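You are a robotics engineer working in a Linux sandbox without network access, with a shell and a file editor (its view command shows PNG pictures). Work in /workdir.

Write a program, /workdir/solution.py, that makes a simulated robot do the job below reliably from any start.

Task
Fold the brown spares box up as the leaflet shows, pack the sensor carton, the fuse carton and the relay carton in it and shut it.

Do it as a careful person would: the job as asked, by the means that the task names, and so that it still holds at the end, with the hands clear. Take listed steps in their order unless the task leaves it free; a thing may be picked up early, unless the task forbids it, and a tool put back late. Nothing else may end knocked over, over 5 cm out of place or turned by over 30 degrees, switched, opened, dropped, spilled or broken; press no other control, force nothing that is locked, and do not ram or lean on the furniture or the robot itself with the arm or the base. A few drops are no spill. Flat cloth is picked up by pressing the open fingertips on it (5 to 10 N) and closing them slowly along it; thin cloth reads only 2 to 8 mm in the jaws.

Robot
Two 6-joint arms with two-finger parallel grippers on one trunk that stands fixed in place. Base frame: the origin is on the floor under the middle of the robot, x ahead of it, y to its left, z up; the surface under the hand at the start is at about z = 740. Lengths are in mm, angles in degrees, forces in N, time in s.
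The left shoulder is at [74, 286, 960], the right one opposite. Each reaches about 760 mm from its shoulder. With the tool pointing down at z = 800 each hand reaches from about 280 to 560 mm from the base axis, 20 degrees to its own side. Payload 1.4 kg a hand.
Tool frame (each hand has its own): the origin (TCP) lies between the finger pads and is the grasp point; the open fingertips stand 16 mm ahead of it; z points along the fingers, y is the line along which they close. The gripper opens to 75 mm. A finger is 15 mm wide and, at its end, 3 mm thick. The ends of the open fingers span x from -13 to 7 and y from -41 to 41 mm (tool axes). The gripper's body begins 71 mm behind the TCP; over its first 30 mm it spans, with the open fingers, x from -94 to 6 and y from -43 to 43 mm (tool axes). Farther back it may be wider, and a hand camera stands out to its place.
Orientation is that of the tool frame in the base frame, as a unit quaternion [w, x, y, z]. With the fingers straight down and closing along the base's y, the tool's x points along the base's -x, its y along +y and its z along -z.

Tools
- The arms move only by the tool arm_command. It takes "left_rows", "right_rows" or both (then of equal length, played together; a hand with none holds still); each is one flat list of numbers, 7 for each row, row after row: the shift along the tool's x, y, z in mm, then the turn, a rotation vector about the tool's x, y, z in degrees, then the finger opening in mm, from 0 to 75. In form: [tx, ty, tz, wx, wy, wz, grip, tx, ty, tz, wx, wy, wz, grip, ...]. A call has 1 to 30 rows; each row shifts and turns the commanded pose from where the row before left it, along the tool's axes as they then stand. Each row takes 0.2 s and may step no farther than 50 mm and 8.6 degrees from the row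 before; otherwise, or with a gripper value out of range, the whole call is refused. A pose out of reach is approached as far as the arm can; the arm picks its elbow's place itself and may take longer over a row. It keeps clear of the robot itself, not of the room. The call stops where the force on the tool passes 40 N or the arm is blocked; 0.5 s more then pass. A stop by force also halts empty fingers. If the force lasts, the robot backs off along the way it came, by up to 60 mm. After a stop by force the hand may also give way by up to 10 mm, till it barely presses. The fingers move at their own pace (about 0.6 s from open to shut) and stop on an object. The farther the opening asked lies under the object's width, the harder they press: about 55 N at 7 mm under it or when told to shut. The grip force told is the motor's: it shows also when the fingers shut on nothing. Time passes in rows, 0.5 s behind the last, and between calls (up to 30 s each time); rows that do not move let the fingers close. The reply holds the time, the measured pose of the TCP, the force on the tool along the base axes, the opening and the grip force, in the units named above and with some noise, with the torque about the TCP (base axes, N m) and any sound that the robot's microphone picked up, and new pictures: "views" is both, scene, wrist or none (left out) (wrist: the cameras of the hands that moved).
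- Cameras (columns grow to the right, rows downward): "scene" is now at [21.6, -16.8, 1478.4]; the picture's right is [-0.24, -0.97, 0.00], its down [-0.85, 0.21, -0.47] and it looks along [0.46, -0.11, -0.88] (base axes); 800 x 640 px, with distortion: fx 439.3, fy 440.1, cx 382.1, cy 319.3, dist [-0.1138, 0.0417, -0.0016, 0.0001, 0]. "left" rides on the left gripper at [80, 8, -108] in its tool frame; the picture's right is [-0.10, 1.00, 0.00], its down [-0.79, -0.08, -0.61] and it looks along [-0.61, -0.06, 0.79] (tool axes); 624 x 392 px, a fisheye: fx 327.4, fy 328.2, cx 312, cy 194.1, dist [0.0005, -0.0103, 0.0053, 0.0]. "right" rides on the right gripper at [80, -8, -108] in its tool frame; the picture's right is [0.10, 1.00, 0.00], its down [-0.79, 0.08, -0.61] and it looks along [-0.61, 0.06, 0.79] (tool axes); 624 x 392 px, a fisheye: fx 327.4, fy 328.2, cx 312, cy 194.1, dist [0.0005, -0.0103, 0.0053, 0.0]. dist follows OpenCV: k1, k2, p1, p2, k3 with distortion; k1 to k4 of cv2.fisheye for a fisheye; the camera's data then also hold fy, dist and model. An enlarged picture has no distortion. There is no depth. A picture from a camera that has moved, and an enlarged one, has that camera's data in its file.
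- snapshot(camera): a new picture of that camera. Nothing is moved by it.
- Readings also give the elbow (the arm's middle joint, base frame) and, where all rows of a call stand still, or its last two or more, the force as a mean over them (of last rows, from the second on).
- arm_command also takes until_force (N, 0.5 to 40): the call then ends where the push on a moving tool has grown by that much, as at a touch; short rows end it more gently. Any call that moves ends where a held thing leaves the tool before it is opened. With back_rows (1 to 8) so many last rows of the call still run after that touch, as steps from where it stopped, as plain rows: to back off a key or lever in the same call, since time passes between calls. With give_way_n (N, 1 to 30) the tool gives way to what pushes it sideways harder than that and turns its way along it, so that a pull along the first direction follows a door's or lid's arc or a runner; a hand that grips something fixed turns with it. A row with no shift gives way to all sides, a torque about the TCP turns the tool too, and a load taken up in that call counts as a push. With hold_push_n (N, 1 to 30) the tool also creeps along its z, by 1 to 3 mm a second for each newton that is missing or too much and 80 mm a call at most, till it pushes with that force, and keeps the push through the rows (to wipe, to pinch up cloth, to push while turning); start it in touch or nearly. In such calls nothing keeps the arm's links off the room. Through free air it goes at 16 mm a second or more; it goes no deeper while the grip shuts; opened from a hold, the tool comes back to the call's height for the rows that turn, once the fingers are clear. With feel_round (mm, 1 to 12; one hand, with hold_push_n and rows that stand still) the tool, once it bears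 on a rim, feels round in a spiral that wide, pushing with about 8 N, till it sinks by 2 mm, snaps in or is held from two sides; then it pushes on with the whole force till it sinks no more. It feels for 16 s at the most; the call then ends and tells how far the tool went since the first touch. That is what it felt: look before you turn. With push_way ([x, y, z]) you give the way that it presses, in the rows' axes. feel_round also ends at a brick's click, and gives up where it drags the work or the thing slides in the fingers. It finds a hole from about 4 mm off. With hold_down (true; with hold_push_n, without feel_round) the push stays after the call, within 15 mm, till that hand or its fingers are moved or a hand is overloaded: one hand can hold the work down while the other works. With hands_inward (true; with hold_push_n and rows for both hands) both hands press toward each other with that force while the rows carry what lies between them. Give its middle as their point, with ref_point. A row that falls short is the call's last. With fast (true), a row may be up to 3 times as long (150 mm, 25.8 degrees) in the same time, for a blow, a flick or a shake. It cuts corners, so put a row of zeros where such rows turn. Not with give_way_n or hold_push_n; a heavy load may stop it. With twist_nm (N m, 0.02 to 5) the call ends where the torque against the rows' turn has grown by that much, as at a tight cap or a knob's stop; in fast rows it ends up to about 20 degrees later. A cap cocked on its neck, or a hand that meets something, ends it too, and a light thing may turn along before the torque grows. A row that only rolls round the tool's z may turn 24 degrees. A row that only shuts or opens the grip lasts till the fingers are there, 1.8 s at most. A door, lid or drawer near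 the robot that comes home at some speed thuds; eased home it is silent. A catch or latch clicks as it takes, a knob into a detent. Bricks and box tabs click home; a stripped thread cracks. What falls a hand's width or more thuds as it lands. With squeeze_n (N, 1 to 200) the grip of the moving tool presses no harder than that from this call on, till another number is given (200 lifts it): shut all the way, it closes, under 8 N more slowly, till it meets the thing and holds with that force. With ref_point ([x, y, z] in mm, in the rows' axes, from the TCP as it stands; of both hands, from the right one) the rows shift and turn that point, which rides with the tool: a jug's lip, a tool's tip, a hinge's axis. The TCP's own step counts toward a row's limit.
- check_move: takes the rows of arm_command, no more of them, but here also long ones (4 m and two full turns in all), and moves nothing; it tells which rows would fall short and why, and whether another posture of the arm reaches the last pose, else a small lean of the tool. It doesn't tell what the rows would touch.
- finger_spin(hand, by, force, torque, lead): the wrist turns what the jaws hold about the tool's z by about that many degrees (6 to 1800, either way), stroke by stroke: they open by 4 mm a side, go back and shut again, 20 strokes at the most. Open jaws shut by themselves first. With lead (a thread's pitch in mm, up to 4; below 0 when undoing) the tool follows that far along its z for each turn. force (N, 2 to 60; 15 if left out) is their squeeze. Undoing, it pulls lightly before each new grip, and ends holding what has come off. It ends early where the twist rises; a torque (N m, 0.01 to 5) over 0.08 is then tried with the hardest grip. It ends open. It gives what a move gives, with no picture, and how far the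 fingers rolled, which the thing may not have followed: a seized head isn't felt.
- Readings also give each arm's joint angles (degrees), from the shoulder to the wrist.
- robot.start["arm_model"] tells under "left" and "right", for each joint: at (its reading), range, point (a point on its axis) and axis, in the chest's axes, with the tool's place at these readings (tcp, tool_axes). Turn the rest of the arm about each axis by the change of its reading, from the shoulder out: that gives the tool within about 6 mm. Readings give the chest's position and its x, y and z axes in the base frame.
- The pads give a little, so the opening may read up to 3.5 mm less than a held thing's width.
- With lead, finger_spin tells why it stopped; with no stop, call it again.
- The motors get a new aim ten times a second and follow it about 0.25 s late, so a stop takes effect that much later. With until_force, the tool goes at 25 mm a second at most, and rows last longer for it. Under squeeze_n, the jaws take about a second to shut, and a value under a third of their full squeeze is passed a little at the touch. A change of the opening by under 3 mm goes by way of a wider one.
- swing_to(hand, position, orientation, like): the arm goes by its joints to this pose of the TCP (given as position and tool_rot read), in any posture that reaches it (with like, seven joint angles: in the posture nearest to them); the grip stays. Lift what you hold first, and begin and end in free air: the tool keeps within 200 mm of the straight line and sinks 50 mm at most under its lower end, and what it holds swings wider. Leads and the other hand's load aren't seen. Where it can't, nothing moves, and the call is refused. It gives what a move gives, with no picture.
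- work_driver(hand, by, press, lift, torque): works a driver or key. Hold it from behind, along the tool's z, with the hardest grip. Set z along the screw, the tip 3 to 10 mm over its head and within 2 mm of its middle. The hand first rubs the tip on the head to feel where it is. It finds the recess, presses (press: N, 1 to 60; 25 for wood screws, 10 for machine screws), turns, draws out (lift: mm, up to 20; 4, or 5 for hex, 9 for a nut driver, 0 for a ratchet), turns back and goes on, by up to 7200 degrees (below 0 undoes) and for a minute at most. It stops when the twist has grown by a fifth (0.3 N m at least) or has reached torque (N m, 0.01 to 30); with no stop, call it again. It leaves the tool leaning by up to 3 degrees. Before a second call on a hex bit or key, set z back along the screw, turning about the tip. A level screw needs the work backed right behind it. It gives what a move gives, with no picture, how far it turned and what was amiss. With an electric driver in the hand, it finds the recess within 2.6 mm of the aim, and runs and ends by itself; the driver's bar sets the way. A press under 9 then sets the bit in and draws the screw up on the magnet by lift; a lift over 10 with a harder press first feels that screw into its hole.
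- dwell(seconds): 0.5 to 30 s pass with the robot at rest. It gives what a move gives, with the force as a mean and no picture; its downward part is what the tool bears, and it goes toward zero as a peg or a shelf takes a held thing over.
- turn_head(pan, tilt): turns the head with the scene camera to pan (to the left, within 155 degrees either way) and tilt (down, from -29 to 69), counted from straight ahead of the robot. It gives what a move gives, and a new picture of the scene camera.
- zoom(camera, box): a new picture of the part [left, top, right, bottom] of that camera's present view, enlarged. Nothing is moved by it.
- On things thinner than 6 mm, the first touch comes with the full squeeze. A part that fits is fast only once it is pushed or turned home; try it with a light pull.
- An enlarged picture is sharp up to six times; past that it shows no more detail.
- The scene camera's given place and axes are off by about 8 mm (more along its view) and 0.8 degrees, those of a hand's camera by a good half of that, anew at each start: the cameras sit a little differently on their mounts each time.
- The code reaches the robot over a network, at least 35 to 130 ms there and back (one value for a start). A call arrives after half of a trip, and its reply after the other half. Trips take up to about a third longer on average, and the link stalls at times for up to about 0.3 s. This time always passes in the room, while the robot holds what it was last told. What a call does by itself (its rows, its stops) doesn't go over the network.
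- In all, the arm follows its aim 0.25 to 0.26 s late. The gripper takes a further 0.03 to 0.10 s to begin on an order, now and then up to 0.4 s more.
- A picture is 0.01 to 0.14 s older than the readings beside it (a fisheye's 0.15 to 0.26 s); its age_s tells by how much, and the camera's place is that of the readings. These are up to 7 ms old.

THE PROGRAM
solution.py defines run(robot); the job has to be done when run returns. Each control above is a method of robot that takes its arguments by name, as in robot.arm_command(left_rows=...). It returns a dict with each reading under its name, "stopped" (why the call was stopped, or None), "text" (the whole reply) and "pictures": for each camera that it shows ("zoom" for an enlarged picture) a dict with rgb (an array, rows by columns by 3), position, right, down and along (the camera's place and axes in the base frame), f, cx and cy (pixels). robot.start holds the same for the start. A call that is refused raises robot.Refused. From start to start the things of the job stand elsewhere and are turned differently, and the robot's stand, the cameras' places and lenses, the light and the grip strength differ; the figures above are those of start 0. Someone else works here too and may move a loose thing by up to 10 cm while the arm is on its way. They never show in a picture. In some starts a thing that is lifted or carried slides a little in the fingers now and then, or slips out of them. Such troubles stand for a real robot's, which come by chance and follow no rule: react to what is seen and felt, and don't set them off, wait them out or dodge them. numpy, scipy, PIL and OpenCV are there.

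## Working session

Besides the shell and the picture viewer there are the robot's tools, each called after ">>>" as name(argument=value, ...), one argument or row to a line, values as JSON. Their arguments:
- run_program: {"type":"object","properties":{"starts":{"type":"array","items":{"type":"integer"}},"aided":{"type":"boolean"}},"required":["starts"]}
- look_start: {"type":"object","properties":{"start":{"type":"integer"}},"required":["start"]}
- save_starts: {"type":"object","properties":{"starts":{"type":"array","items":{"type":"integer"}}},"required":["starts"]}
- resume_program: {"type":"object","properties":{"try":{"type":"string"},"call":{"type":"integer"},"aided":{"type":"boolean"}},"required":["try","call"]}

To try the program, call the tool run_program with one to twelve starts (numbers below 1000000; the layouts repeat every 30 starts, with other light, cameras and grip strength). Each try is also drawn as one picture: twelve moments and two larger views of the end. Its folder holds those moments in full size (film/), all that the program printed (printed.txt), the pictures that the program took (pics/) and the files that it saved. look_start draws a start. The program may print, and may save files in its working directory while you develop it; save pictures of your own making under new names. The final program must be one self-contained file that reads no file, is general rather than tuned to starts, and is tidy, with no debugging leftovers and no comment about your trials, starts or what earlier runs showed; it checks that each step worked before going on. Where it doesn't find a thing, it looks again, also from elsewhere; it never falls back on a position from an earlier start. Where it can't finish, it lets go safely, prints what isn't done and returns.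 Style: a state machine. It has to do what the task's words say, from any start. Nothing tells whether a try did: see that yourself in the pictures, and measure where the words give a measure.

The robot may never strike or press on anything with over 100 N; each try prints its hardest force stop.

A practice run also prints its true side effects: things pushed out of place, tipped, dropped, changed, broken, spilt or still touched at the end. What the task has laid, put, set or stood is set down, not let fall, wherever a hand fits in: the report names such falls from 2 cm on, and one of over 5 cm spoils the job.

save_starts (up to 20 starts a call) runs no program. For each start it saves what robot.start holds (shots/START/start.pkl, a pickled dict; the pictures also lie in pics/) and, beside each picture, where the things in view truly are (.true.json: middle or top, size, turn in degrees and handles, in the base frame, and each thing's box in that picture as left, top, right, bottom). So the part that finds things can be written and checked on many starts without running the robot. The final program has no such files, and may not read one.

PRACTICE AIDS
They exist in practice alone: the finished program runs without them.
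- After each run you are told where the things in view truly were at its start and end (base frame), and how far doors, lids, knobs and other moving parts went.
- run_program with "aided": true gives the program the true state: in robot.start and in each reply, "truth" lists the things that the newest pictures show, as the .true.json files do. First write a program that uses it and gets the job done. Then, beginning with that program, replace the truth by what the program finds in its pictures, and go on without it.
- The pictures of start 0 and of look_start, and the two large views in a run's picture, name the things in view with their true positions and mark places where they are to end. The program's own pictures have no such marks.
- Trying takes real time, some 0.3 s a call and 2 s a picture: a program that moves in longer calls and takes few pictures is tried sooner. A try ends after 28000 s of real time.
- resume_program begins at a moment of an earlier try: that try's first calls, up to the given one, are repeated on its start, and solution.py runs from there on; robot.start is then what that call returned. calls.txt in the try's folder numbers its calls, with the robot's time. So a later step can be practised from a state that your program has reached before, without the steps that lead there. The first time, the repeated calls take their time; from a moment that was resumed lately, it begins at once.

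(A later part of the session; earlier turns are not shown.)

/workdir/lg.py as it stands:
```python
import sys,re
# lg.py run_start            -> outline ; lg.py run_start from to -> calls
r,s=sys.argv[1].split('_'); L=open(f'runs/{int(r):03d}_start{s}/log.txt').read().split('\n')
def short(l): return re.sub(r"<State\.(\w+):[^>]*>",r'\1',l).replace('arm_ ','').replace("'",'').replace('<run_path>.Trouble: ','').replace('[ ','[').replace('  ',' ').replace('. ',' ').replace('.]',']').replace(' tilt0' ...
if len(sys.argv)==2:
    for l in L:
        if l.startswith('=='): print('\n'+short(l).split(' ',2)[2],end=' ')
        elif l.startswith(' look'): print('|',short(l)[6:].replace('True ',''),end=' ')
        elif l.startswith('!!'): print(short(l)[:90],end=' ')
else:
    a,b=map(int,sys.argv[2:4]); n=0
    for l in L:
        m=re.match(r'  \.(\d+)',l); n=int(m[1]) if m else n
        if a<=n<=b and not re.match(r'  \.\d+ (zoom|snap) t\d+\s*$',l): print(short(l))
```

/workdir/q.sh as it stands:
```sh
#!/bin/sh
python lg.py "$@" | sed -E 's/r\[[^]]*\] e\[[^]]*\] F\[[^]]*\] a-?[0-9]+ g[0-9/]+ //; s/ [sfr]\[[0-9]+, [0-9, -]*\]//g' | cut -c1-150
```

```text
truly, at the end (base frame, mm): brown spares box middle [388.0, 0.0, 741.0], turned -178.0 degrees; sensor carton middle [447.0, 5.0, 755.0], turned 1.0 degrees; brown spares box inside top [388.0, -1.0, 743.0], turned -178.0 degrees; relay carton middle [330.0, 1.0, 756.0], turned -178.0 degrees; brown spares box wall top middle [386.0, 69.0, 780.0], turned to 85.4 degrees (shut 90.0, open 0.0); brown spares box front wall middle [386.0, 72.0, 761.0], turned to 89.2 degrees (shut 90.0, open 0.0); brown spares box back wall middle [390.0, -72.0, 761.0], turned to 87.0 degrees (shut 90.0, open 0.0); brown spares box inner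 wall middle [386.0, 65.0, 761.0], turned to 93.5 degrees (shut 90.0, open 0.0); brown spares box lid flap middle [386.0, 61.0, 758.0], turned to 83.5 degrees (shut 90.0, open 0.0); brown spares box right back ear middle [311.0, -70.0, 760.0], turned to 89.3 degrees (shut 90.0, open 0.0); brown spares box left front ear middle [463.0, 71.0, 760.0], turned to 89.5 degrees (shut 90.0, open 0.0); brown spares box left back ear middle [469.0, -66.0, 760.0], turned to 89.3 degrees (shut 90.0, open 0.0); brown spares box lid middle [388.0, -7.0, 776.0], turned to 95.9 degrees (shut 90.0, open 0.0); brown spares box right lid wing middle [293.0, -8.0, 762.0], turned to 98.0 degrees (shut 90.0, open 0.0); brown spares box right side middle [287.0, -3.0, 761.0], turned to 91.3 degrees (shut 90.0, open 0.0); brown spares box left lid wing middle [483.0, -2.0, 762.0], turned to 97.9 degrees (shut 90.0, open 0.0)
truly, parts that move: brown spares box left side turns from 90 (shut) to 0 (open) degrees: 0 at the start, -0.1 to 159 on the way, 91.4 at the end; brown spares box left front ear turns from 90 (shut) to 0 (open) degrees: 0 at the start, -73.6 to 162.9 on the way, 89.5 at the end; brown spares box left back ear turns from 90 (shut) to 0 (open) degrees: 0 at the start, -73.5 to 156 on the way, 89.3 at the end; brown spares box front wall turns from 90 (shut) to 0 (open) degrees: -0 at the start, -0.1 to 91 on the way, 89.2 at the end; brown spares box back wall turns from 90 (shut) to 0 (open) degrees: -0 at the start, -0.5 to 90.7 on the way, 87 at the end; brown spares box wall top turns from 90 (shut) to 0 (open) degrees: -0 at the start, -0 to 93.2 on the way, 85.4 at the end; brown spares box inner wall turns from 90 (shut) to 0 (open) degrees: -0 at the start, -0 to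 109.1 on the way, 93.5 at the end; brown spares box left lid wing turns from 90 (shut) to 0 (open) degrees: 0 at the start, 0 to 172 on the way, 97.9 at the end
The box is folded, packed and shut.
creep BW 87.0>87.0 L 95.9>95.9 LF 83.5>83.5
DONE t770 {'clear': 3}

start 149: the program ran to its end; ended at 770 s after 248 calls; force stops 0; side effects: none; picture: runs/102_start149/film.png
truly, at the start (base frame, mm): brown spares box middle [464.0, -144.0, 741.0], turned 94.0 degrees; sensor carton middle [406.0, 298.0, 752.0], turned -38.0 degrees; brown spares box inside top [462.0, -144.0, 743.0], turned 94.0 degrees; fuse carton middle [568.0, -375.0, 750.0], turned -152.0 degrees; relay carton middle [366.0, -336.0, 753.0], turned -66.0 degrees; brown spares box left back ear middle [384.0, -271.0, 741.0], turned to 0.0 degrees (shut 90.0, open 0.0); brown spares box right lid wing middle [277.0, -47.0, 741.0], turned to 0.0 degrees (shut 90.0, open 0.0); brown spares box left lid wing middle [294.0, -269.0, 741.0], turned to 0.0 degrees (shut 90.0, open 0.0); brown spares box right back ear middle [365.0, -31.0, 741.0], turned to 0.0 degrees (shut 90.0, open 0.0); brown spares box left side middle [473.0, -265.0, 741.0], turned to 0.0 degrees (shut 90.0, open 0.0); brown spares box back wall middle [374.0, -151.0, 741.0], turned to -0.0 degrees (shut 90.0, open 0.0); brown spares box lid middle [288.0, -158.0, 741.0], turned to -0.0 degrees (shut 90.0, open 0.0); brown spares box lid flap middle [207.0, -164.0, 741.0], turned to -0.0 degrees (shut 90.0, open 0.0); brown spares box right side middle [455.0, -24.0, 741.0], turned to 0.0 degrees (shut 90.0, open 0.0); brown spares box left front ear middle [565.0, -257.0, 741.0], turned to 0.0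 degrees (shut 90.0, open 0.0); brown spares box front wall middle [555.0, -137.0, 741.0], turned to -0.0 degrees (shut 90.0, open 0.0)
truly, at the end (base frame, mm): brown spares box middle [387.0, -19.0, 741.0], turned -176.0 degrees; sensor carton middle [445.0, -19.0, 755.0], turned -176.0 degrees; brown spares box inside top [387.0, -20.0, 743.0], turned -176.0 degrees; fuse carton middle [386.0, -17.0, 753.0], turned -176.0 degrees; relay carton middle [326.0, -27.0, 756.0], turned -176.0 degrees; brown spares box wall top middle [382.0, 50.0, 780.0], turned to 85.2 degrees (shut 90.0, open 0.0); brown spares box back wall middle [392.0, -91.0, 761.0], turned to 86.8 degrees (shut 90.0, open 0.0); brown spares box front wall middle [382.0, 53.0, 761.0], turned to 89.2 degrees (shut 90.0, open 0.0); brown spares box inner wall middle [382.0, 46.0, 762.0], turned to 93.7 degrees (shut 90.0, open 0.0); brown spares box lid flap middle [382.0, 42.0, 762.0], turned to 84.9 degrees (shut 90.0, open 0.0); brown spares box right back ear middle [312.0, -93.0, 761.0], turned to 89.5 degrees (shut 90.0, open 0.0); brown spares box right front ear middle [304.0, 44.0, 761.0], turned to 89.5 degrees (shut 90.0, open 0.0); brown spares box left back ear middle [471.0, -81.0, 760.0], turned to 89.3 degrees (shut 90.0, open 0.0); brown spares box lid middle [387.0, -26.0, 778.0], turned to 94.4 degrees (shut 90.0, open 0.0); brown spares box right lid wing middle [293.0, -30.0, 764.0], turned to 98.4 degrees (shut 90.0, open 0.0); brown spares box right side middle [285.0, -26.0, 761.0], turned to 89.2 degrees (shut 90.0, open 0.0)
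truly, parts that move: brown spares box left back ear turns from 90 (shut) to 0 (open) degrees: 0 at the start, -75.3 to 155.3 on the way, 89.3 at the end; brown spares box right lid wing turns from 90 (shut) to 0 (open) degrees: 0 at the start, 0 to 172 on the way, 98.4 at the end; brown spares box left lid wing turns from 90 (shut) to 0 (open) degrees: 0 at the start, 0 to 169.7 on the way, 97.4 at the end; brown spares box right back ear turns from 90 (shut) to 0 (open) degrees: 0 at the start, -72.8 to 161.8 on the way, 89.5 at the end; brown spares box left side turns from 90 (shut) to 0 (open) degrees: 0 at the start, 0 to 159.5 on the way, 91 at the end; brown spares box back wall turns from 90 (shut) to 0 (open) degrees: -0 at the start, -0.6 to 90.7 on the way, 86.8 at the end; brown spares box lid turns from 90 (shut) to 0 (open) degrees: -0 at the start, -0.4 to 94.4 on the way, 94.4 at the end; brown spares box lid flap turns from 90 (shut) to 0 (open) degrees: -0 at the start, -0 to 118.7 on the way, 84.9 at the end
The box is folded, packed and shut.
creep BW 86.8>86.8 L 94.4>94.4 LF 84.9>84.9
DONE t770 {'clear': 2, 'slide': 4}
```

```bash
cd /workdir && mkdir -p bak102 && cp p?.py bak102/ && ls && wc -l p?.py && cat mk.sh && python lg.py 102_95
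```

```text
__pycache__
bak
bak093
bak096
bak101
bak102
cam.py
cfg.json
ck.sh
d.sh
dev.py
dry.py
dry2.py
e1.py
e10.py
e2.py
e3.py
e4.py
e5.py
e6.py
e7.py
e7_066.py
e8.py
e9.py
ed.py
final.py
geo.py
kin.py
kin2.py
l.sh
lay.py
lg.py
lib0.py
lib1.py
lib2.py
m.sh
mk.sh
mont.py
p1.py
p2.py
p3.py
p4.py
p5.py
p6.py
pics
q.sh
rect.py
resume.txt
runs
shots
solution.py
start0
stop.txt
summ.py
t.py
tb.py
tc.py
tf.py
tg.py
tm.py
tu.py
tv.py
v0.py
v1.py
v2.py
v3.py
v4.py
v5.py
v6.py
  190 p1.py
  320 p2.py
  348 p3.py
  294 p4.py
  431 p5.py
  307 p6.py
 1890 total
#!/bin/sh
# ./mk.sh -> final solution.py ; ./mk.sh dev -> with harness
cd /workdir; python - "$1" <<'PY'
import sys
s='\n\n\n'.join(open(f'p{i}.py').read().strip('\n') for i in range(1,7))+'\n'
open('final.py','w').write(s)
open('solution.py','w').write(s+(open('dev.py').read() if sys.argv[1]=='dev' else ''))
PY

survey 0 t0 ck0 
clear 0 t10 ck6 
clear 1 t40 ck12 
slide 0 t65 ck30 | 0.97 [399 -10 -2] [2 -1 0] 
calibrate 0 t80 ck35 | 0.97 [399 -10 -2] [2 -1 0] 
crease by edge 0 t88 ck39 | 0.97 [401 -14 -2] [4 -2 0] 
crease from below 0 t114 ck44 | 0.97 [401 -10 -2] [4 -1 1] 
(side, 1) 0 t131 ck53 | 0.97 [401 -10 -2] [4 -2 1] RS=92/92 RFE=-39/-39 RBE=-40/-39 
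(side, -1) 0 t160 ck60 | 0.97 [401 -10 -2] [4 -2 1] LS=93/93 LFE=-42/-42 LBE=-42/-42 
(ears, 1) 0 t190 ck70 | 0.97 [400 -11 -2] [4 -2 1] RS=81/80 RFE=87/89 RBE=92/88 
(ears, -1) 0 t230 ck78 | 0.97 [400 -10 -3] [4 -1 0] LS=85/83 LFE=84/86 LBE=90/88 
crease front 0 t270 ck90 | 0.95 [408 -7 -2] [10 -1 0] FW=23/28 RS=89/90 RFE=78/88 RBE=98/87 LS=84/83 LFE=74/85 LBE=100/88 
square 0 t295 ck97 | 0.96 [407 -9 -2] [9 -2 0] RS=92/92 LS=91/91 
roll 0 t306 ck98 | 0.97 [403 -13 -2] [5 -2 0] FW=93/89 WT=0/87 IW=0/92 
(carry, CREASE_BACK) 0 t343 ck111 | 0.98 [349  6  0] [5 -2 0] BW=-0/0 
crease back 0 t354 ck114 | 0.97 [332 -7 -1] [5 -2 0] BW=15/15 
(wing, 1) 0 t376 ck123 | 0.98 [329 -10 -0] [4 -2 0] BW=13/14 RLW=46/45 
(overfold, 1) 0 t399 ck129 | 0.98 [329 -11  0] [4 -3 1] BW=13/14 RLW=103/97 
(wing, -1) 0 t420 ck136 | 0.98 [327 -8 -0] [5 -2 0] BW=13/14 LLW=46/46 
(overfold, -1) 0 t442 ck144 | 0.98 [327 -8 -1] [5 -2 0] BW=13/14 LLW=97/99 
(carry, FOLD_FLAP) 0 t464 ck153 | 0.97 [392 109 -90] [4 -1 1] BW=12/14 
flap 0 t480 ck156 | 0.97 [393 107 -90] [4 -1 1] BW=12/14 LF=48/46 
overfold flap 0 t504 ck164 | 0.97 [393 107 -90] [4 -1 1] BW=12/14 LF=62/62 
raise lid 0 t521 ck173 | 0.98 [393 106 -90] [4 -2 1] BW=39/44 L=10/3 
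(carry, PACK) 0 t544 ck180 | 0.98 [380  8 -2] [5 -1 0] BW=37/44 
(pack, sensor) 0 t560 ck183 !! TROUBLE stopped in row 12 (left hand): the held thing left the tool; the commanded pose 
(trouble, PACK) 0 t577 ck183 | 0.98 [380  8 -2] [5 -1 0] 
(pack, sensor) 1 t579 ck192 | 0.98 [380  8 -2] [5 -1 0] 
(pack, fuse) 0 t599 ck201 | 0.98 [380 10 -2] [5 -1 0] 
(pack, relay) 0 t623 ck210 | 0.98 [381 10 -2] [5 -3 0] 
(carry, SHUT) 0 t645 ck221 | 0.97 [391 -22 -87] [5 -1 1] BW=35/42 
shut 0 t663 ck224 | 0.97 [391 64 -90] [4 -2 0] BW=49/50 L=38/36 LF=62/67 
(carry, SHUT) 1 t709 ck236 | 0.97 [395 -12 -90] [5 -2 0] BW=48/50 
shut 1 t726 ck241 | 0.90 [398 60 -92] [4 -1 0] BW=21/50 L=70/37 LF=82/81 
(carry, SHUT) 2 t769 ck253 | 0.88 [396 -14 -90] [6 -1 0] BW=19/49 
shut 2 t785 ck258 | 0.91 [398 64 -93] [4 -4 0] BW=54/50 L=33/37 LF=87/81 
(carry, SHUT) 3 t828 ck271 | 0.96 [392 -13 -90] [5 -2 0] BW=52/49 
shut 3 t845 ck276 | 0.98 [390  5 -90] [4 -2 0] BW=87/87 L=90/94 LF=83/85 
press lid 0 t887 ck288 | 0.98 [390  5 -90] [4 -2 0] BW=87/87 L=90/94 
```

```bash
cd /workdir && cat p6.py
```

```text
# -------------------------------------------------------- the state machine

class State(Enum):
    SURVEY = 'finding the blank and the cartons'
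    CLEAR = 'making room for the work'
    PLACE = 'laying the blank in front of the robot'
    CALIBRATE = 'measuring the hands against the blank'
    CREASE_SIDES = 'creasing the sides'
    RAISE_SIDES = 'raising the sides'
    FOLD_EARS = 'folding the ears in'
    CREASE_FRONT = 'creasing the front wall'
    ROLL_FRONT = 'raising the front wall and rolling it over the ears'
    LOCK_FRONT = 'locking the tabs'
    CREASE_BACK = 'creasing the back wall'
    FOLD_WINGS = "folding the lid's wings"
    FOLD_FLAP = "folding the lid's flap"
    RAISE_BACK = 'raising the back wall and the lid'
    PACK = 'packing the cartons'
    SHUT = 'shutting the lid'
    DONE = 'done'


FLAP_SPOT, SHUTTING_SPOT = np.array([390, 110, -91]), np.array([390, -20, -90])
EDGE_GRIPS = ((70, 8, 15), (70, 8, 15), (0, 12, 17), (0, 12, 17), (70, 6, 17), (70, 10, 13))
FRONT_FREE = dict.fromkeys(('front', 'top', 'inner'), (0, 93))
LID_LOW = {'back': (0, 36)}
LID_FREE = {'back': (0, 96), 'lid': (-6, 99)}


def side_hinges(side):
    return {('side', side): (0, 111), **{('ear', side, end): (-81, 120) for end in (BACK, FRONT)}}


class GiveUp(Exception):
    """A step has failed too often."""


class Job:
    """Each state's method returns the next state. It returns None after it has
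    acted, so that the same state tests the result."""

    def __init__(self, robot):
        self.hands = Hands(robot)
        self.scene = Scene(robot, self.hands)
        self.state, self.tries = State.SURVEY, Counter()
        self.creased, self.set_down = set(), set()
        self.lid_pressed = False
        self.pending = None

    @property
    def box(self):
        return self.scene.box

    def attempt(self, action, limit):
        """Count a try at an action; returns how many went before."""
        self.tries[action] += 1
        if self.tries[action] > limit:
            raise GiveUp
        return self.tries[action] - 1

    def expect(self, hinges=None, place=None, angles=None):
        """Note what the coming move should change, for the look that follows it."""
        box = self.box.changed(angles or {})
        box = box if place is None else box.moved(place)
        self.pending = hinges, (box if box != self.box else None)

    def is_at(self, place, distance, angle):
        offset = self.box.place - place
        return np.hypot(*offset[:2]) < distance and abs(wrap(offset[2])) < angle

    def is_packed(self, name):
        """A carton that has slipped on its way is taken up again, as long as that may still succeed."""
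        return (name in self.set_down or self.tries['pack', name] > 5) and self.scene.is_in_slot(name)

    def carry(self, move, goal):
        """Set the box elsewhere, with the hand that is not needed out of its way."""
        self.attempt(('carry', self.state), 5)
        self.expect({'back': (0, 96)}, goal)
        idle = RIGHT if move is carry_by_side else LEFT
        self.hands.player(ROBOT_FRAME, idle)([Way((300, 330, 200), pointing(90, 20, 180))])
        move(self.hands, self.box, goal)

    def survey(self):
        self.scene.survey(self.attempt('survey', 3))
        return State.CLEAR

    def clear(self):
        scene = self.scene
        if self.tries['clear']:
            scene.stand_back()
            view = scene.wide_view()
            scene.box = view.search_box(self.box)
            scene.find_cartons(CARTONS, view)
        names = [name for name, carton in scene.cartons.items() if in_the_way(scene, carton_solid(carton))]
        if not names:
            return State.PLACE
        self.attempt('clear', 12)
        name = min(names, key=lambda name: scene.cartons[name][0])
        move_carton(self.hands, scene, name, parking_place(scene, name), LIFTED)
        return None

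    def place(self):
        goal, slack = self.scene.folding_spot, 1 + self.tries['slide'] / 10
        if self.tries['slide'] and self.is_at(goal, 16 * slack, 5 * slack):
            return State.CALIBRATE
        self.attempt('slide', 10)
        self.expect()
        if not self.is_at(goal, 16, 5):
            self.expect(place=slide_blank(self.hands, self.scene, goal))
        return None

    def calibrate(self):
        before = self.box.place
        replies = view_blank(self.hands, self.box, self.attempt('calibrate', 4))
        self.scene.look()
        if not self.is_at(before, 4, 2):
            return State.PLACE
        return State.CREASE_SIDES if self.scene.calibrate(replies) == len(replies) else None

    def crease_sides(self):
        if len(self.creased) == 2:
            return State.RAISE_SIDES
        if not self.creased and not self.is_at(self.scene.folding_spot, 40, 14):
            return State.PLACE
        self.expect()
        if self.creased:
            self.attempt('crease from below', 4)
            side, = self.creased
            raised = crease_from_below(self.hands, self.scene, side)
        else:
            attempt = self.attempt('crease by edge', 10)
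            side = RIGHT if attempt % 2 else LEFT
            raised = crease_by_edge(self.hands, self.scene, side, *EDGE_GRIPS[attempt % len(EDGE_GRIPS)])
        if raised:
            self.creased.add(-side)
            self.box['side', -side] = 10
        else:
            self.creased.clear()
        return None

    def raise_sides(self):
        for side in SIDES:
            if self.box['side', side] < 78:
                self.attempt(('side', side), 4)
                self.expect(side_hinges(side), angles={
                    ('side', side): 90, ('ear', side, BACK): -35, ('ear', side, FRONT): -35})
                return raise_side(self.hands, self.box, side)
        return State.FOLD_EARS

    def fold_ears(self):
        for side in SIDES:
            ends = [end for end in (BACK, FRONT) if self.box['ear', side, end] < 68]
            if ends:
                self.expect(side_hinges(side), angles={('ear', side, end): 80 for end in ends})
                return fold_ears(self.hands, self.box, side, ends, self.attempt(('ears', side), 4))
        return State.CREASE_FRONT

    def crease_front(self):
        if self.box['front'] > 15:
            return State.ROLL_FRONT
        self.attempt('crease front', 3)
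        goal = self.scene.folding_spot
        self.expect({'front': (0, 45), **side_hinges(RIGHT), **side_hinges(LEFT)}, goal, {'front': 24})
        return crease_wall(self.hands, self.box, FRONT, 60, goal)

    def roll_front(self):
        if self.hands.clicks >= 2 or self.box['front'] > 80:
            return State.LOCK_FRONT
        if min(self.box['side', side] for side in SIDES) < 86 - self.tries['square']:
            self.expect({('side', side): (60, 111) for side in SIDES})
            return square_sides(self.hands, self.box, self.attempt('square', 6))
        if not self.is_at(self.scene.folding_spot + [12, 0, 0], 28, 12):
            return self.carry(carry_by_side, self.scene.folding_spot + [4, 0, 0])
        self.attempt('roll', 5)
        self.expect(FRONT_FREE, angles=ROLLED)
        self.hands.clicks = 0
        return roll_front(self.hands, self.box)

    def lock_front(self):
        if self.hands.clicks >= 2:
            self.box.update(ROLLED)
            return State.CREASE_BACK
        if self.box['front'] < 80:
            return State.ROLL_FRONT
        self.expect(FRONT_FREE, angles=ROLLED)
        return seat_tabs(self.hands, self.box, self.attempt('seat', 6))

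    def crease_back(self):
        spot = np.array([max(345, self.scene.front + 80), self.scene.folding_spot[1], 0])
        if self.box['x'] > spot[0] + 25:
            return self.carry(carry_by_side, spot)
        for side in SIDES:
            ear = ('ear', side, BACK)
            if self.box[ear] < 85 - self.tries[ear]:
                self.expect({ear: (0, 120), **LID_LOW})
                return fold_ears(self.hands, self.box, side, [BACK], self.attempt(ear, 4))
        if self.box['back'] > 8:
            return State.FOLD_WINGS
        goal = self.scene.wing_spot
        self.expect(LID_LOW, goal, {'back': 14})
        return crease_wall(self.hands, self.box, BACK, 38 + 4 * self.attempt('crease back', 4), goal)

    def fold_wings(self):
        for side in SIDES:
            wing = ('wing', side)
            if self.box[wing] > 86 - self.tries['overfold', side]:
                continue
            if not self.is_at(self.scene.wing_spot, 40, 12):
                return self.carry(carry_by_side, self.scene.wing_spot)
            self.expect({wing: (0, 129), **LID_LOW}, angles={wing: 80})
            play = self.hands.player(self.box.frame, side)
            if self.box[wing] > 36:
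                return overfold_tab(self.hands, play, 188, 24, 24, 4 + 4 * self.attempt(('overfold', side), 4))
            self.attempt(wing, 4)
            return bend_lid_tab(play, 188, 10, 24, 1.0)
        return State.FOLD_FLAP

    def fold_flap(self):
        if not self.is_at(FLAP_SPOT, 35, 10):
            return self.carry(carry_by_side, FLAP_SPOT)
        angle = self.box['flap']
        if angle > 59 or self.tries['overfold flap'] == 3:
            return State.RAISE_BACK
        self.expect({'flap': (0, 111), **LID_LOW}, angles={'flap': 55})
        play = self.hands.player(sideways(self.box, LID_HINGE + LID_LENGTH - LID_HALF_WIDTH))
        if angle > 36:
            return overfold_tab(self.hands, play, -15, 5, 44 - 3 * self.attempt('overfold flap', 3), 3)
        return bend_lid_tab(play, -15, 62, 5, 1.3 + 0.1 * self.attempt('flap', 4))

    def raise_back(self):
        if self.box['back'] + self.box['lid'] > 40:
            return State.PACK
        self.attempt('raise lid', 3)
        self.expect(LID_FREE, angles={'back': 46, 'lid': 10})
        return raise_lid(self.hands, self.box)

    def pack(self):
        names = [name for name in SLOTS if not self.is_packed(name)]
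        if not names:
            return State.SHUT
        name, goal = names[0], np.array([385, self.scene.folding_spot[1], 0])
        if not self.is_at(goal, 300, 60):
            return self.carry(carry_by_side, goal)
        self.scene.find_cartons([name])
        self.attempt(('pack', name), 9)
        self.expect()
        if -10 < self.scene.gap_to_box(name) < 50:
            side = LEFT if self.scene.cartons[name][1] > self.box['y'] else RIGHT
            return drag_carton(self.hands, self.scene, name, side)
        if not self.is_at(goal, 45, 15):
            return self.carry(carry_by_front, goal)
        slot = apply(self.box.frame, (SLOTS[name], 0, 0))
        self.set_down.discard(name)
        if move_carton(self.hands, self.scene, name, (*slot[:2], self.box['yaw']), OVER_WALL):
            self.set_down.add(name)
        return None

    def shut(self):
        angle = self.box['back'] + self.box['lid']
        if self.lid_pressed and angle > 174:
            return State.DONE
        self.lid_pressed = False
        if not self.is_at(SHUTTING_SPOT, *((100, 25) if angle > 163 else (35, 10))):
            return self.carry(carry_by_front, SHUTTING_SPOT)
        if angle > 163:
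            self.attempt('press lid', 5)
            self.expect(LID_FREE, angles={'back': 87, 'lid': 93})
            self.lid_pressed = press_lid_home(self.hands, self.box)
            return self.hands.wait(4)
        attempt, flap = self.attempt('shut', 9), self.box['flap']
        self.expect({**LID_FREE, 'flap': (10, 90)}, angles={'back': 87, 'lid': 86, 'flap': 88})
        lower_lid(self.hands, self.box)
        self.box.update(back=55, lid=45)
        return steer_flap(self.hands, self.box, PINCHING if attempt % 2 and flap < 60 else tucking(flap))

    def step(self):
        """Look at what the last move has done, then let the present state act."""
        try:
            if self.pending:
                self.scene.look(*self.pending)
                self.pending = None
            self.state = getattr(self, self.state.name.lower())() or self.state
        except Trouble as trouble:
            print(f'Trouble while {self.state.value}: {trouble}')
            self.recover()
            self.attempt(('trouble', self.state), 8)

    def recover(self):
        for _ in range(3):
            try:
                return self.hands.let_go()
            except Trouble as trouble:
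                print(f'Trouble while letting go: {trouble}')
        raise GiveUp

    def run(self):
        try:
            while self.state is not State.DONE:
                self.step()
            print('The box is folded, packed and shut.')
        except GiveUp:
            states = list(State)
            print('Not done:', '; '.join(state.value for state in states[states.index(self.state):-1]))


def run(robot):
    Job(robot).run()
```

```bash
cd /workdir && grep -n "^def \|^[A-Z_, ]* = " p5.py && sed -n '/^def lower_lid/,$p' p5.py
```

```text
4:HOLDER = pointing(90, 28, 0)
5:BACKSTOP = pointing(90, 20, 180)
6:BLANK_MIDDLE = 58 * Y
7:ROLLED = {'front': 90, 'top': 90, 'inner': 90,
11:def press(point, axes, force, top):
17:def lift_off(point, axes, top):
21:def pinch(point, axes, shut=0):
27:def unpinch(point, axes, shut=0, top=70):
32:def through(keys, steps):
39:def plan_slide(scene, goal):
62:def slide_blank(hands, scene, goal):
85:def view_blank(hands, box, attempt):
95:def crease_by_edge(hands, scene, side, grip, lean, force):
120:def crease_from_below(hands, scene, side):
139:def raise_side(hands, box, side):
162:def fold_ears(hands, box, side, ends, attempt):
184:def crease_wall(hands, box, end, angle, goal):
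202:def square_sides(hands, box, attempt):
210:def behind_inner_wall(front, bend, push, gap=0):
217:def roll_front(hands, box):
266:def seat_tabs(hands, box, attempt):
277:def bend_lid_tab(play, y, hold_x, pitch, strength):
300:def overfold_tab(hands, play, y, pitch, last, seconds):
318:def carry_by_side(hands, box, goal):
325:def carry_by_front(hands, box, goal):
332:def sideways(box, shift=0):
337:def lid_point(angle, along, outside, back=None):
345:def raise_lid(hands, box):
363:def lower_lid(hands, box):
382:def on_lid(angle, along, grip, lean, inward, down, above=0):
388:def tucking(flap):
398:PINCHING = ((157, 102, 75, 32, 0, 2), (157, 85, 67, 31, 3, 2), (157, 85, 52, 47, 3, 2), (157, 85, 42, 60, 3, 2),
402:def steer_flap(hands, box, keys):
417:def press_lid_home(hands, box):
def lower_lid(hands, box):
    """Hook the gripper's sloping edge behind the lid and bring it down to the front wall."""
    play = hands.player(sideways(box))
    start, backstop = box['back'] + box['lid'], pointing(90, 35, 0)

    def hook(angle, above=0):
        lean = np.interp(angle, [70, 115, 140, 156], [-8, 2, 18, 44])
        cos, sin = cos_sin(min(48 + lean, 180 - angle))
        part = np.interp(angle, [start, max(118, start + 20)], [0, 1])
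        edge = lid_point(angle, LID_LENGTH, 2, box['back'] + (90 - box['back']) * part)
        tip = edge + np.interp(angle, [130, 156], [45, 68]) * np.array([cos, 0, -sin]) + (4, 0, above)
        return Way(tip, pointing(np.interp(angle, [140, 156], [180, 100]), lean, 180), 0,
                   -4 * part * np.array([sin, 0, cos]))

    play([hook(start, 65)], [Way((-100, 0, 70), backstop), Way((-90, 0, 14), backstop)]
         + press((-76, 0, 0), backstop, 18, 14)[2:])
    play([hook(start, above) for above in (30, 10)] + [hook(angle) for angle in span(start, 156, 3)])


def on_lid(angle, along, grip, lean, inward, down, above=0):
    """The inner fingertip on the lid; the hand leans by `lean` against the lid's normal."""
    point = lid_point(angle, along, 2, 90 - min(inward, 4)) + above * Z
    return touching(point, pointing(90, lean + angle - 180, 0), grip, -grip / 2 * Y, (inward, 0, -down))


def tucking(flap):
    """Keys of on_lid: the outer finger bends the flap in, taking it the lower the less it is folded.
    Then the hand bears down and eases its jaws, so that the flap slides off the pad behind the wall."""
    more = np.interp(flap, [58, 62], [2, 0])
    return ((159, 112 + 3.5 * more, 42, 24 + 4 * more, 0, 2), (159, 106 + 3 * more, 42, 24 + 4 * more, 1, 2),
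            (160, 92 + 2 * more, 42, 27 + 4 * more, 15 - more, 4), (165, 92 + more, 42, 27 + more, 15 - more, 4),
            (177, 92, 42, 7, 15, 10), (177, 92, 48, 5, 9, 9), (177, 92, 54, 2, 2, 6), (177, 92, 64, 1, 0, 3))


# Keys of on_lid: the jaws close on the lid and the edge of a flap that has sprung back too far to be tucked.
PINCHING = ((157, 102, 75, 32, 0, 2), (157, 85, 67, 31, 3, 2), (157, 85, 52, 47, 3, 2), (157, 85, 42, 60, 3, 2),
            *[(157, 85, 38, 64, 3, 2)] * 5, (157, 88, 55, 46, 1, 2), (157, 90, 75, 32, 0, 2), (158, 92, 75, 14, 0, 2))


def steer_flap(hands, box, keys):
    """The left hand takes the lid over from the right one, which then backs the box, and works the flap."""
    play, stop = hands.player(sideways(box)), np.array([70, -6, 0])
    play(helper=[Way((-82, 0, 2), None), Way((-125, 0, 40), None), Way((-120, 0, 135), pointing(90, 10, 0))]
         + [on_lid(*keys[0], above) for above in span(60, 0, 7)])
    play([Way((45, 0, 85), None), Way(stop + (70, 0, 70), BACKSTOP)])
    play([Way(stop + (x, 0, z), BACKSTOP) for x, z in ((50, 40), (26, 10), (16, 6), (8, 5), (0, 4), (0, 0))]
         + [Way(stop, BACKSTOP, 0, -push * Z) for push in (4, 21)])
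    rows = through(keys, [1.5, 3, 4, 4, 1.5, 1.5])
    play([Way(stop, BACKSTOP, 0, (-0.5 * row[4], 0, -21)) for row in rows], [on_lid(*row) for row in rows])
    play([Way(stop + (x, 0, z), BACKSTOP) for x, z in ((0, 0), (8, 4), (50, 60))])
    play(helper=[on_lid(*keys[-1][:4], 0, 0, above) for above in (0, 10, 30, 60)]
         + [Way((-70, 0, 195), pointing(90, 10, 0), None)])


def press_lid_home(hands, box):
    """Push down a lid whose flap is already behind the front wall, until it lies level."""
    def finger(angle, above=0):
        return touching(lid_point(angle, 104, 2) + above * Z, pointing(90, -8, 0), 40, -20 * Y, -Z)

    start, angle = min(box['back'] + box['lid'], 176), 177
    hands.follow({LEFT: [finger(start, above) for above in (60, 20, 8, 0)]}, sideways(box))
    for _ in range(5):
        hands.follow({LEFT: [finger(step) for step in span(start, angle, 1.5)] + [STILL]}, sideways(box))
        spare = hands.height(LEFT, -20 * Y) - WALL_TOP
        if spare < 0.5:
            break
        start, angle = angle, angle + min(spare + 1, 8) / 1.8
    hands.follow({LEFT: [finger(angle, above) for above in (10, 30, 70)]}, sideways(box))
    return spare < 3
```

```bash
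cd /workdir && ./q.sh 102_95 224 290; ls runs/102_start95/pics | tail -30
```

```text
 .224 t660 box[386 -21 -88]
 .225 t663 l[-124 -13 197] e[-4 1 7] F[-1 -5 -2] a1 g0/41 
 look True 0.97 [391 -22 -87] [5 -1 1] BW=35/42
== SHUT shut 0 t663 ck224
 .227 t670 l[1 -81 -3] e[1 -5 -3] F[-1 -2 12] a34 g0/41 
 .228 t677 l[1 -81 -3] e[1 -5 -3] F[-1 -2 13] a34 g0/41 BW=91 L=33 box[386 -13 -87]
 .229 t682 l[1 -81 -3] e[1 -5 -3] F[-2 -3 13] a34 g0/40 RBE=90 L=61 box[387 -14 -87]
 .230 t687 l[-1 -57 89] e[-1 -3 8] F[0 0 3] a4 g41/0 L=64
 .231 t689 l[-1 -56 88] e[-1 -2 7] F[0 0 3] a5 g41/0 
 .232 t692 l[-2 -56 88] e[-2 -2 7] F[0 -1 2] a5 g41/0 
 .233 t699 l[-2 19 74] e[-2 71 26] F[5 -4 6] a15 g47/4 RBE=88 BW=78 L=45 LF=114 box[387 -11 -88]
 .234 t702 l[-9 -23 74] e[-9 29 26] F[-1 5 5] a7 g63/6 BW=82 L=42 LF=96 box[391 19 -89]
 .235 t704 l[-10 -31 75] e[-10 21 28] F[1 3 6] a5 g63/6 BW=81 box[392 30 -90]
 .236 t707 l[-3 -76 203] e[-3 -6 8] F[-1 0 -1] a10 g64/0 BW=50 L=36 LF=67 box[387 65 -90]
 .237 t709 l[10 -159 221] e[-3 -6 6] F[-6 2 3] a25 g64/0 
 look True 0.97 [391 64 -90] [4 -2 0] BW=49/50 L=38/36 LF=62/67
== SHUT (carry, SHUT) 1 t709 ck236
 .239 t713 l[56 -241 205] e[-5 -5 5] F[-5 -1 0] a20 g0/45 
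 .240 t720 IW=95 box[387 66 -90]
 .241 t724 WT=84 box[390 -10 -90]
 .242 t726 l[21 -70 228] e[0 -3 8] F[4 -2 -2] a26 g0/45 
 look True 0.97 [395 -12 -90] [5 -2 0] BW=48/50
== SHUT shut 1 t726 ck241
 .244 t733 l[1 -82 -3] e[1 -6 -3] F[1 -3 14] a34 g0/44 
 .245 t739 l[2 -82 -3] e[2 -6 -3] F[2 -2 13] a35 g0/44 BW=89 L=63 box[390 -11 -90]
 .246 t742 l[2 -82 -3] e[2 -6 -3] F[2 -3 14] a35 g0/45 L=67
 .247 t747 l[1 -54 89] e[1 -1 8] F[0 1 2] a3 g42/0
 .248 t749 l[0 -54 88] e[0 0 7] F[1 0 2] a3 g42/0 
 .249 t752 l[-1 -54 88] e[-1 0 7] F[0 -1 2] a3 g42/0 box[390 -10 -90]
 .250 t759 l[-2 13 68] e[-2 65 20] F[6 -1 5] a13 g49/2 BW=83 L=54 LF=144 box[391 -9 -90]
 .251 t762 l[-6 -28 70] e[-6 24 23] F[0 4 3] a5 g62/5 BW=91 L=46 LF=127 box[395 20 -92]
 .252 t764 l[-7 -37 70] e[-7 16 22] F[-2 3 3] a3 g62/4 LF=136 box[395 31 -92]
 .253 t767 l[-2 -74 202] e[-2 -4 7] F[0 0 -2] a10 g64/0 BW=50 L=37 LF=81 box[394 61 -92]
 .254 t769 l[14 -149 221] e[-4 -5 7] F[-6 1 1] a25 g64/0 
 look True 0.90 [398 60 -92] [4 -1 0] BW=21/50 L=70/37 LF=82/81
== SHUT (carry, SHUT) 2 t769 ck253
 .256 t772 l[73 -243 205] e[-3 -5 5] F[-5 -1 0] a21 g0/44 
 .257 t778 box[394 63 -92]
 .258 t782 box[390 -13 -90]
 .259 t785 l[31 -73 203] e[0 -4 9] F[6 -1 -2] a26 g0/45 
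 look True 0.88 [396 -14 -90] [6 -1 0] BW=19/49
== SHUT shut 2 t785 ck258
 .261 t792 l[1 -82 -2] e[1 -6 -2] F[2 -2 13] a34 g0/44 
 .262 t798 l[1 -82 -2] e[1 -6 -2] F[2 -2 13] a34 g0/44 BW=89 L=63
 .263 t800 l[1 -82 -2] e[1 -6 -2] F[2 -3 13] a34 g0/45 BW=90 L=66
 .264 t805 l[1 -55 89] e[1 -2 8] F[0 -1 2] a3 g42/0 
 .265 t808 l[0 -54 87] e[0 -1 7] F[0 0 2] a3 g42/0 
 .266 t810 l[0 -54 87] e[0 -1 6] F[0 0 2] a3 g42/0 box[390 -12 -90]
 .267 t818 l[-1 17 71] e[-1 69 23] F[5 -3 5] a14 g48/4 BW=81 L=51 LF=136 box[391 -10 -91]
 .268 t821 l[-6 -28 70] e[-6 24 22] F[-3 5 5] a5 g62/0 BW=90 L=43 LF=128 box[395 21 -92]
 .269 t823 l[-5 -35 69] e[-5 18 22] F[-1 3 4] a4 g64/3 box[395 28 -92]
 .270 t824 l[-5 -46 88] e[-5 24 -107] F[-2 2 1] a0 g64/0 !stopped in row 5 (left hand): the held thing left the tool; the commanded pose is now the me
 .271 t826 l[-3 -72 185] e[-3 -2 -10] F[0 0 -3] a10 g64/0 BW=50 L=37 box[393 68 -93]
 .272 t828 l[18 -147 195] e[-2 -3 -10] F[-6 1 1] a25 g64/0 
 look True 0.91 [398 64 -93] [4 -4 0] BW=54/50 L=33/37 LF=87/81
== SHUT (carry, SHUT) 3 t828 ck271
 .274 t832 l[79 -232 192] e[0 1 -8] F[-4 -2 1] a20 g0/44 
 .275 t838 IW=98 box[393 71 -93] tilt1
 .276 t842 WT=81 box[387 -11 -90]
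 .277 t845 l[31 -65 203] e[0 0 -7] F[6 0 -1] a25 g0/44 
 look True 0.96 [392 -13 -90] [5 -2 0] BW=52/49
== SHUT shut 3 t845 ck276
 .279 t851 l[3 -78 -3] e[3 -2 -3] F[4 -7 22] a36 g0/44 
 .280 t858 l[3 -78 -3] e[3 -2 -3] F[4 -7 22] a36 g0/45 BW=87 L=63
 .281 t860 l[3 -78 -3] e[3 -2 -3] F[2 -9 22] a36 g0/44 BW=90 L=66
 .282 t865 l[1 -52 74] e[1 1 -7] F[0 -1 4] a3 g42/0 L=71 box[387 -12 -90]
 .283 t867 l[1 -52 73] e[1 1 -8] F[0 0 4] a3 g42/0 
 .284 t870 l[0 -52 73] e[0 2 -8] F[0 0 3] a3 g42/0 box[387 -11 -90]
 .285 t878 l[1 -32 41] e[1 20 -6] F[1 -9 6] a4 g50/16 BW=86 L=92 LF=96
 .286 t880 l[1 -42 38] e[1 10 -9] F[-5 6 2] a0 g64/0 LLW=98 L=96 LF=84 box[387 -1 -90]
 .287 t882 l[1 -43 38] e[1 10 -9] F[-5 6 0] a0 g64/0 RLW=95 box[387  0 -90]
 .288 t885 l[-4 -71 186] e[-4 -1 -9] F[1 1 -2] a10 g64/0 box[386  7 -90]
 .289 t887 l[17 -145 195] e[-2 -1 -10] F[-5 0 1] a25 g64/0 
 look True 0.98 [390  5 -90] [4 -2 0] BW=87/87 L=90/94 LF=83/85
== SHUT press lid 0 t887 ck288
252_zoom.json
252_zoom.png
253_scene.json
253_scene.png
254_right.json
254_right.png
255_right.json
255_right.png
261_zoom.json
261_zoom.png
267_zoom.json
267_zoom.png
280_zoom.json
280_zoom.png
285_zoom.json
285_zoom.png
298_zoom.json
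298_zoom.png
304_zoom.json
304_zoom.png
318_zoom.json
318_zoom.png
323_zoom.json
323_zoom.png
336_zoom.json
336_zoom.png
342_zoom.json
342_zoom.png
345_scene.json
345_scene.png
```

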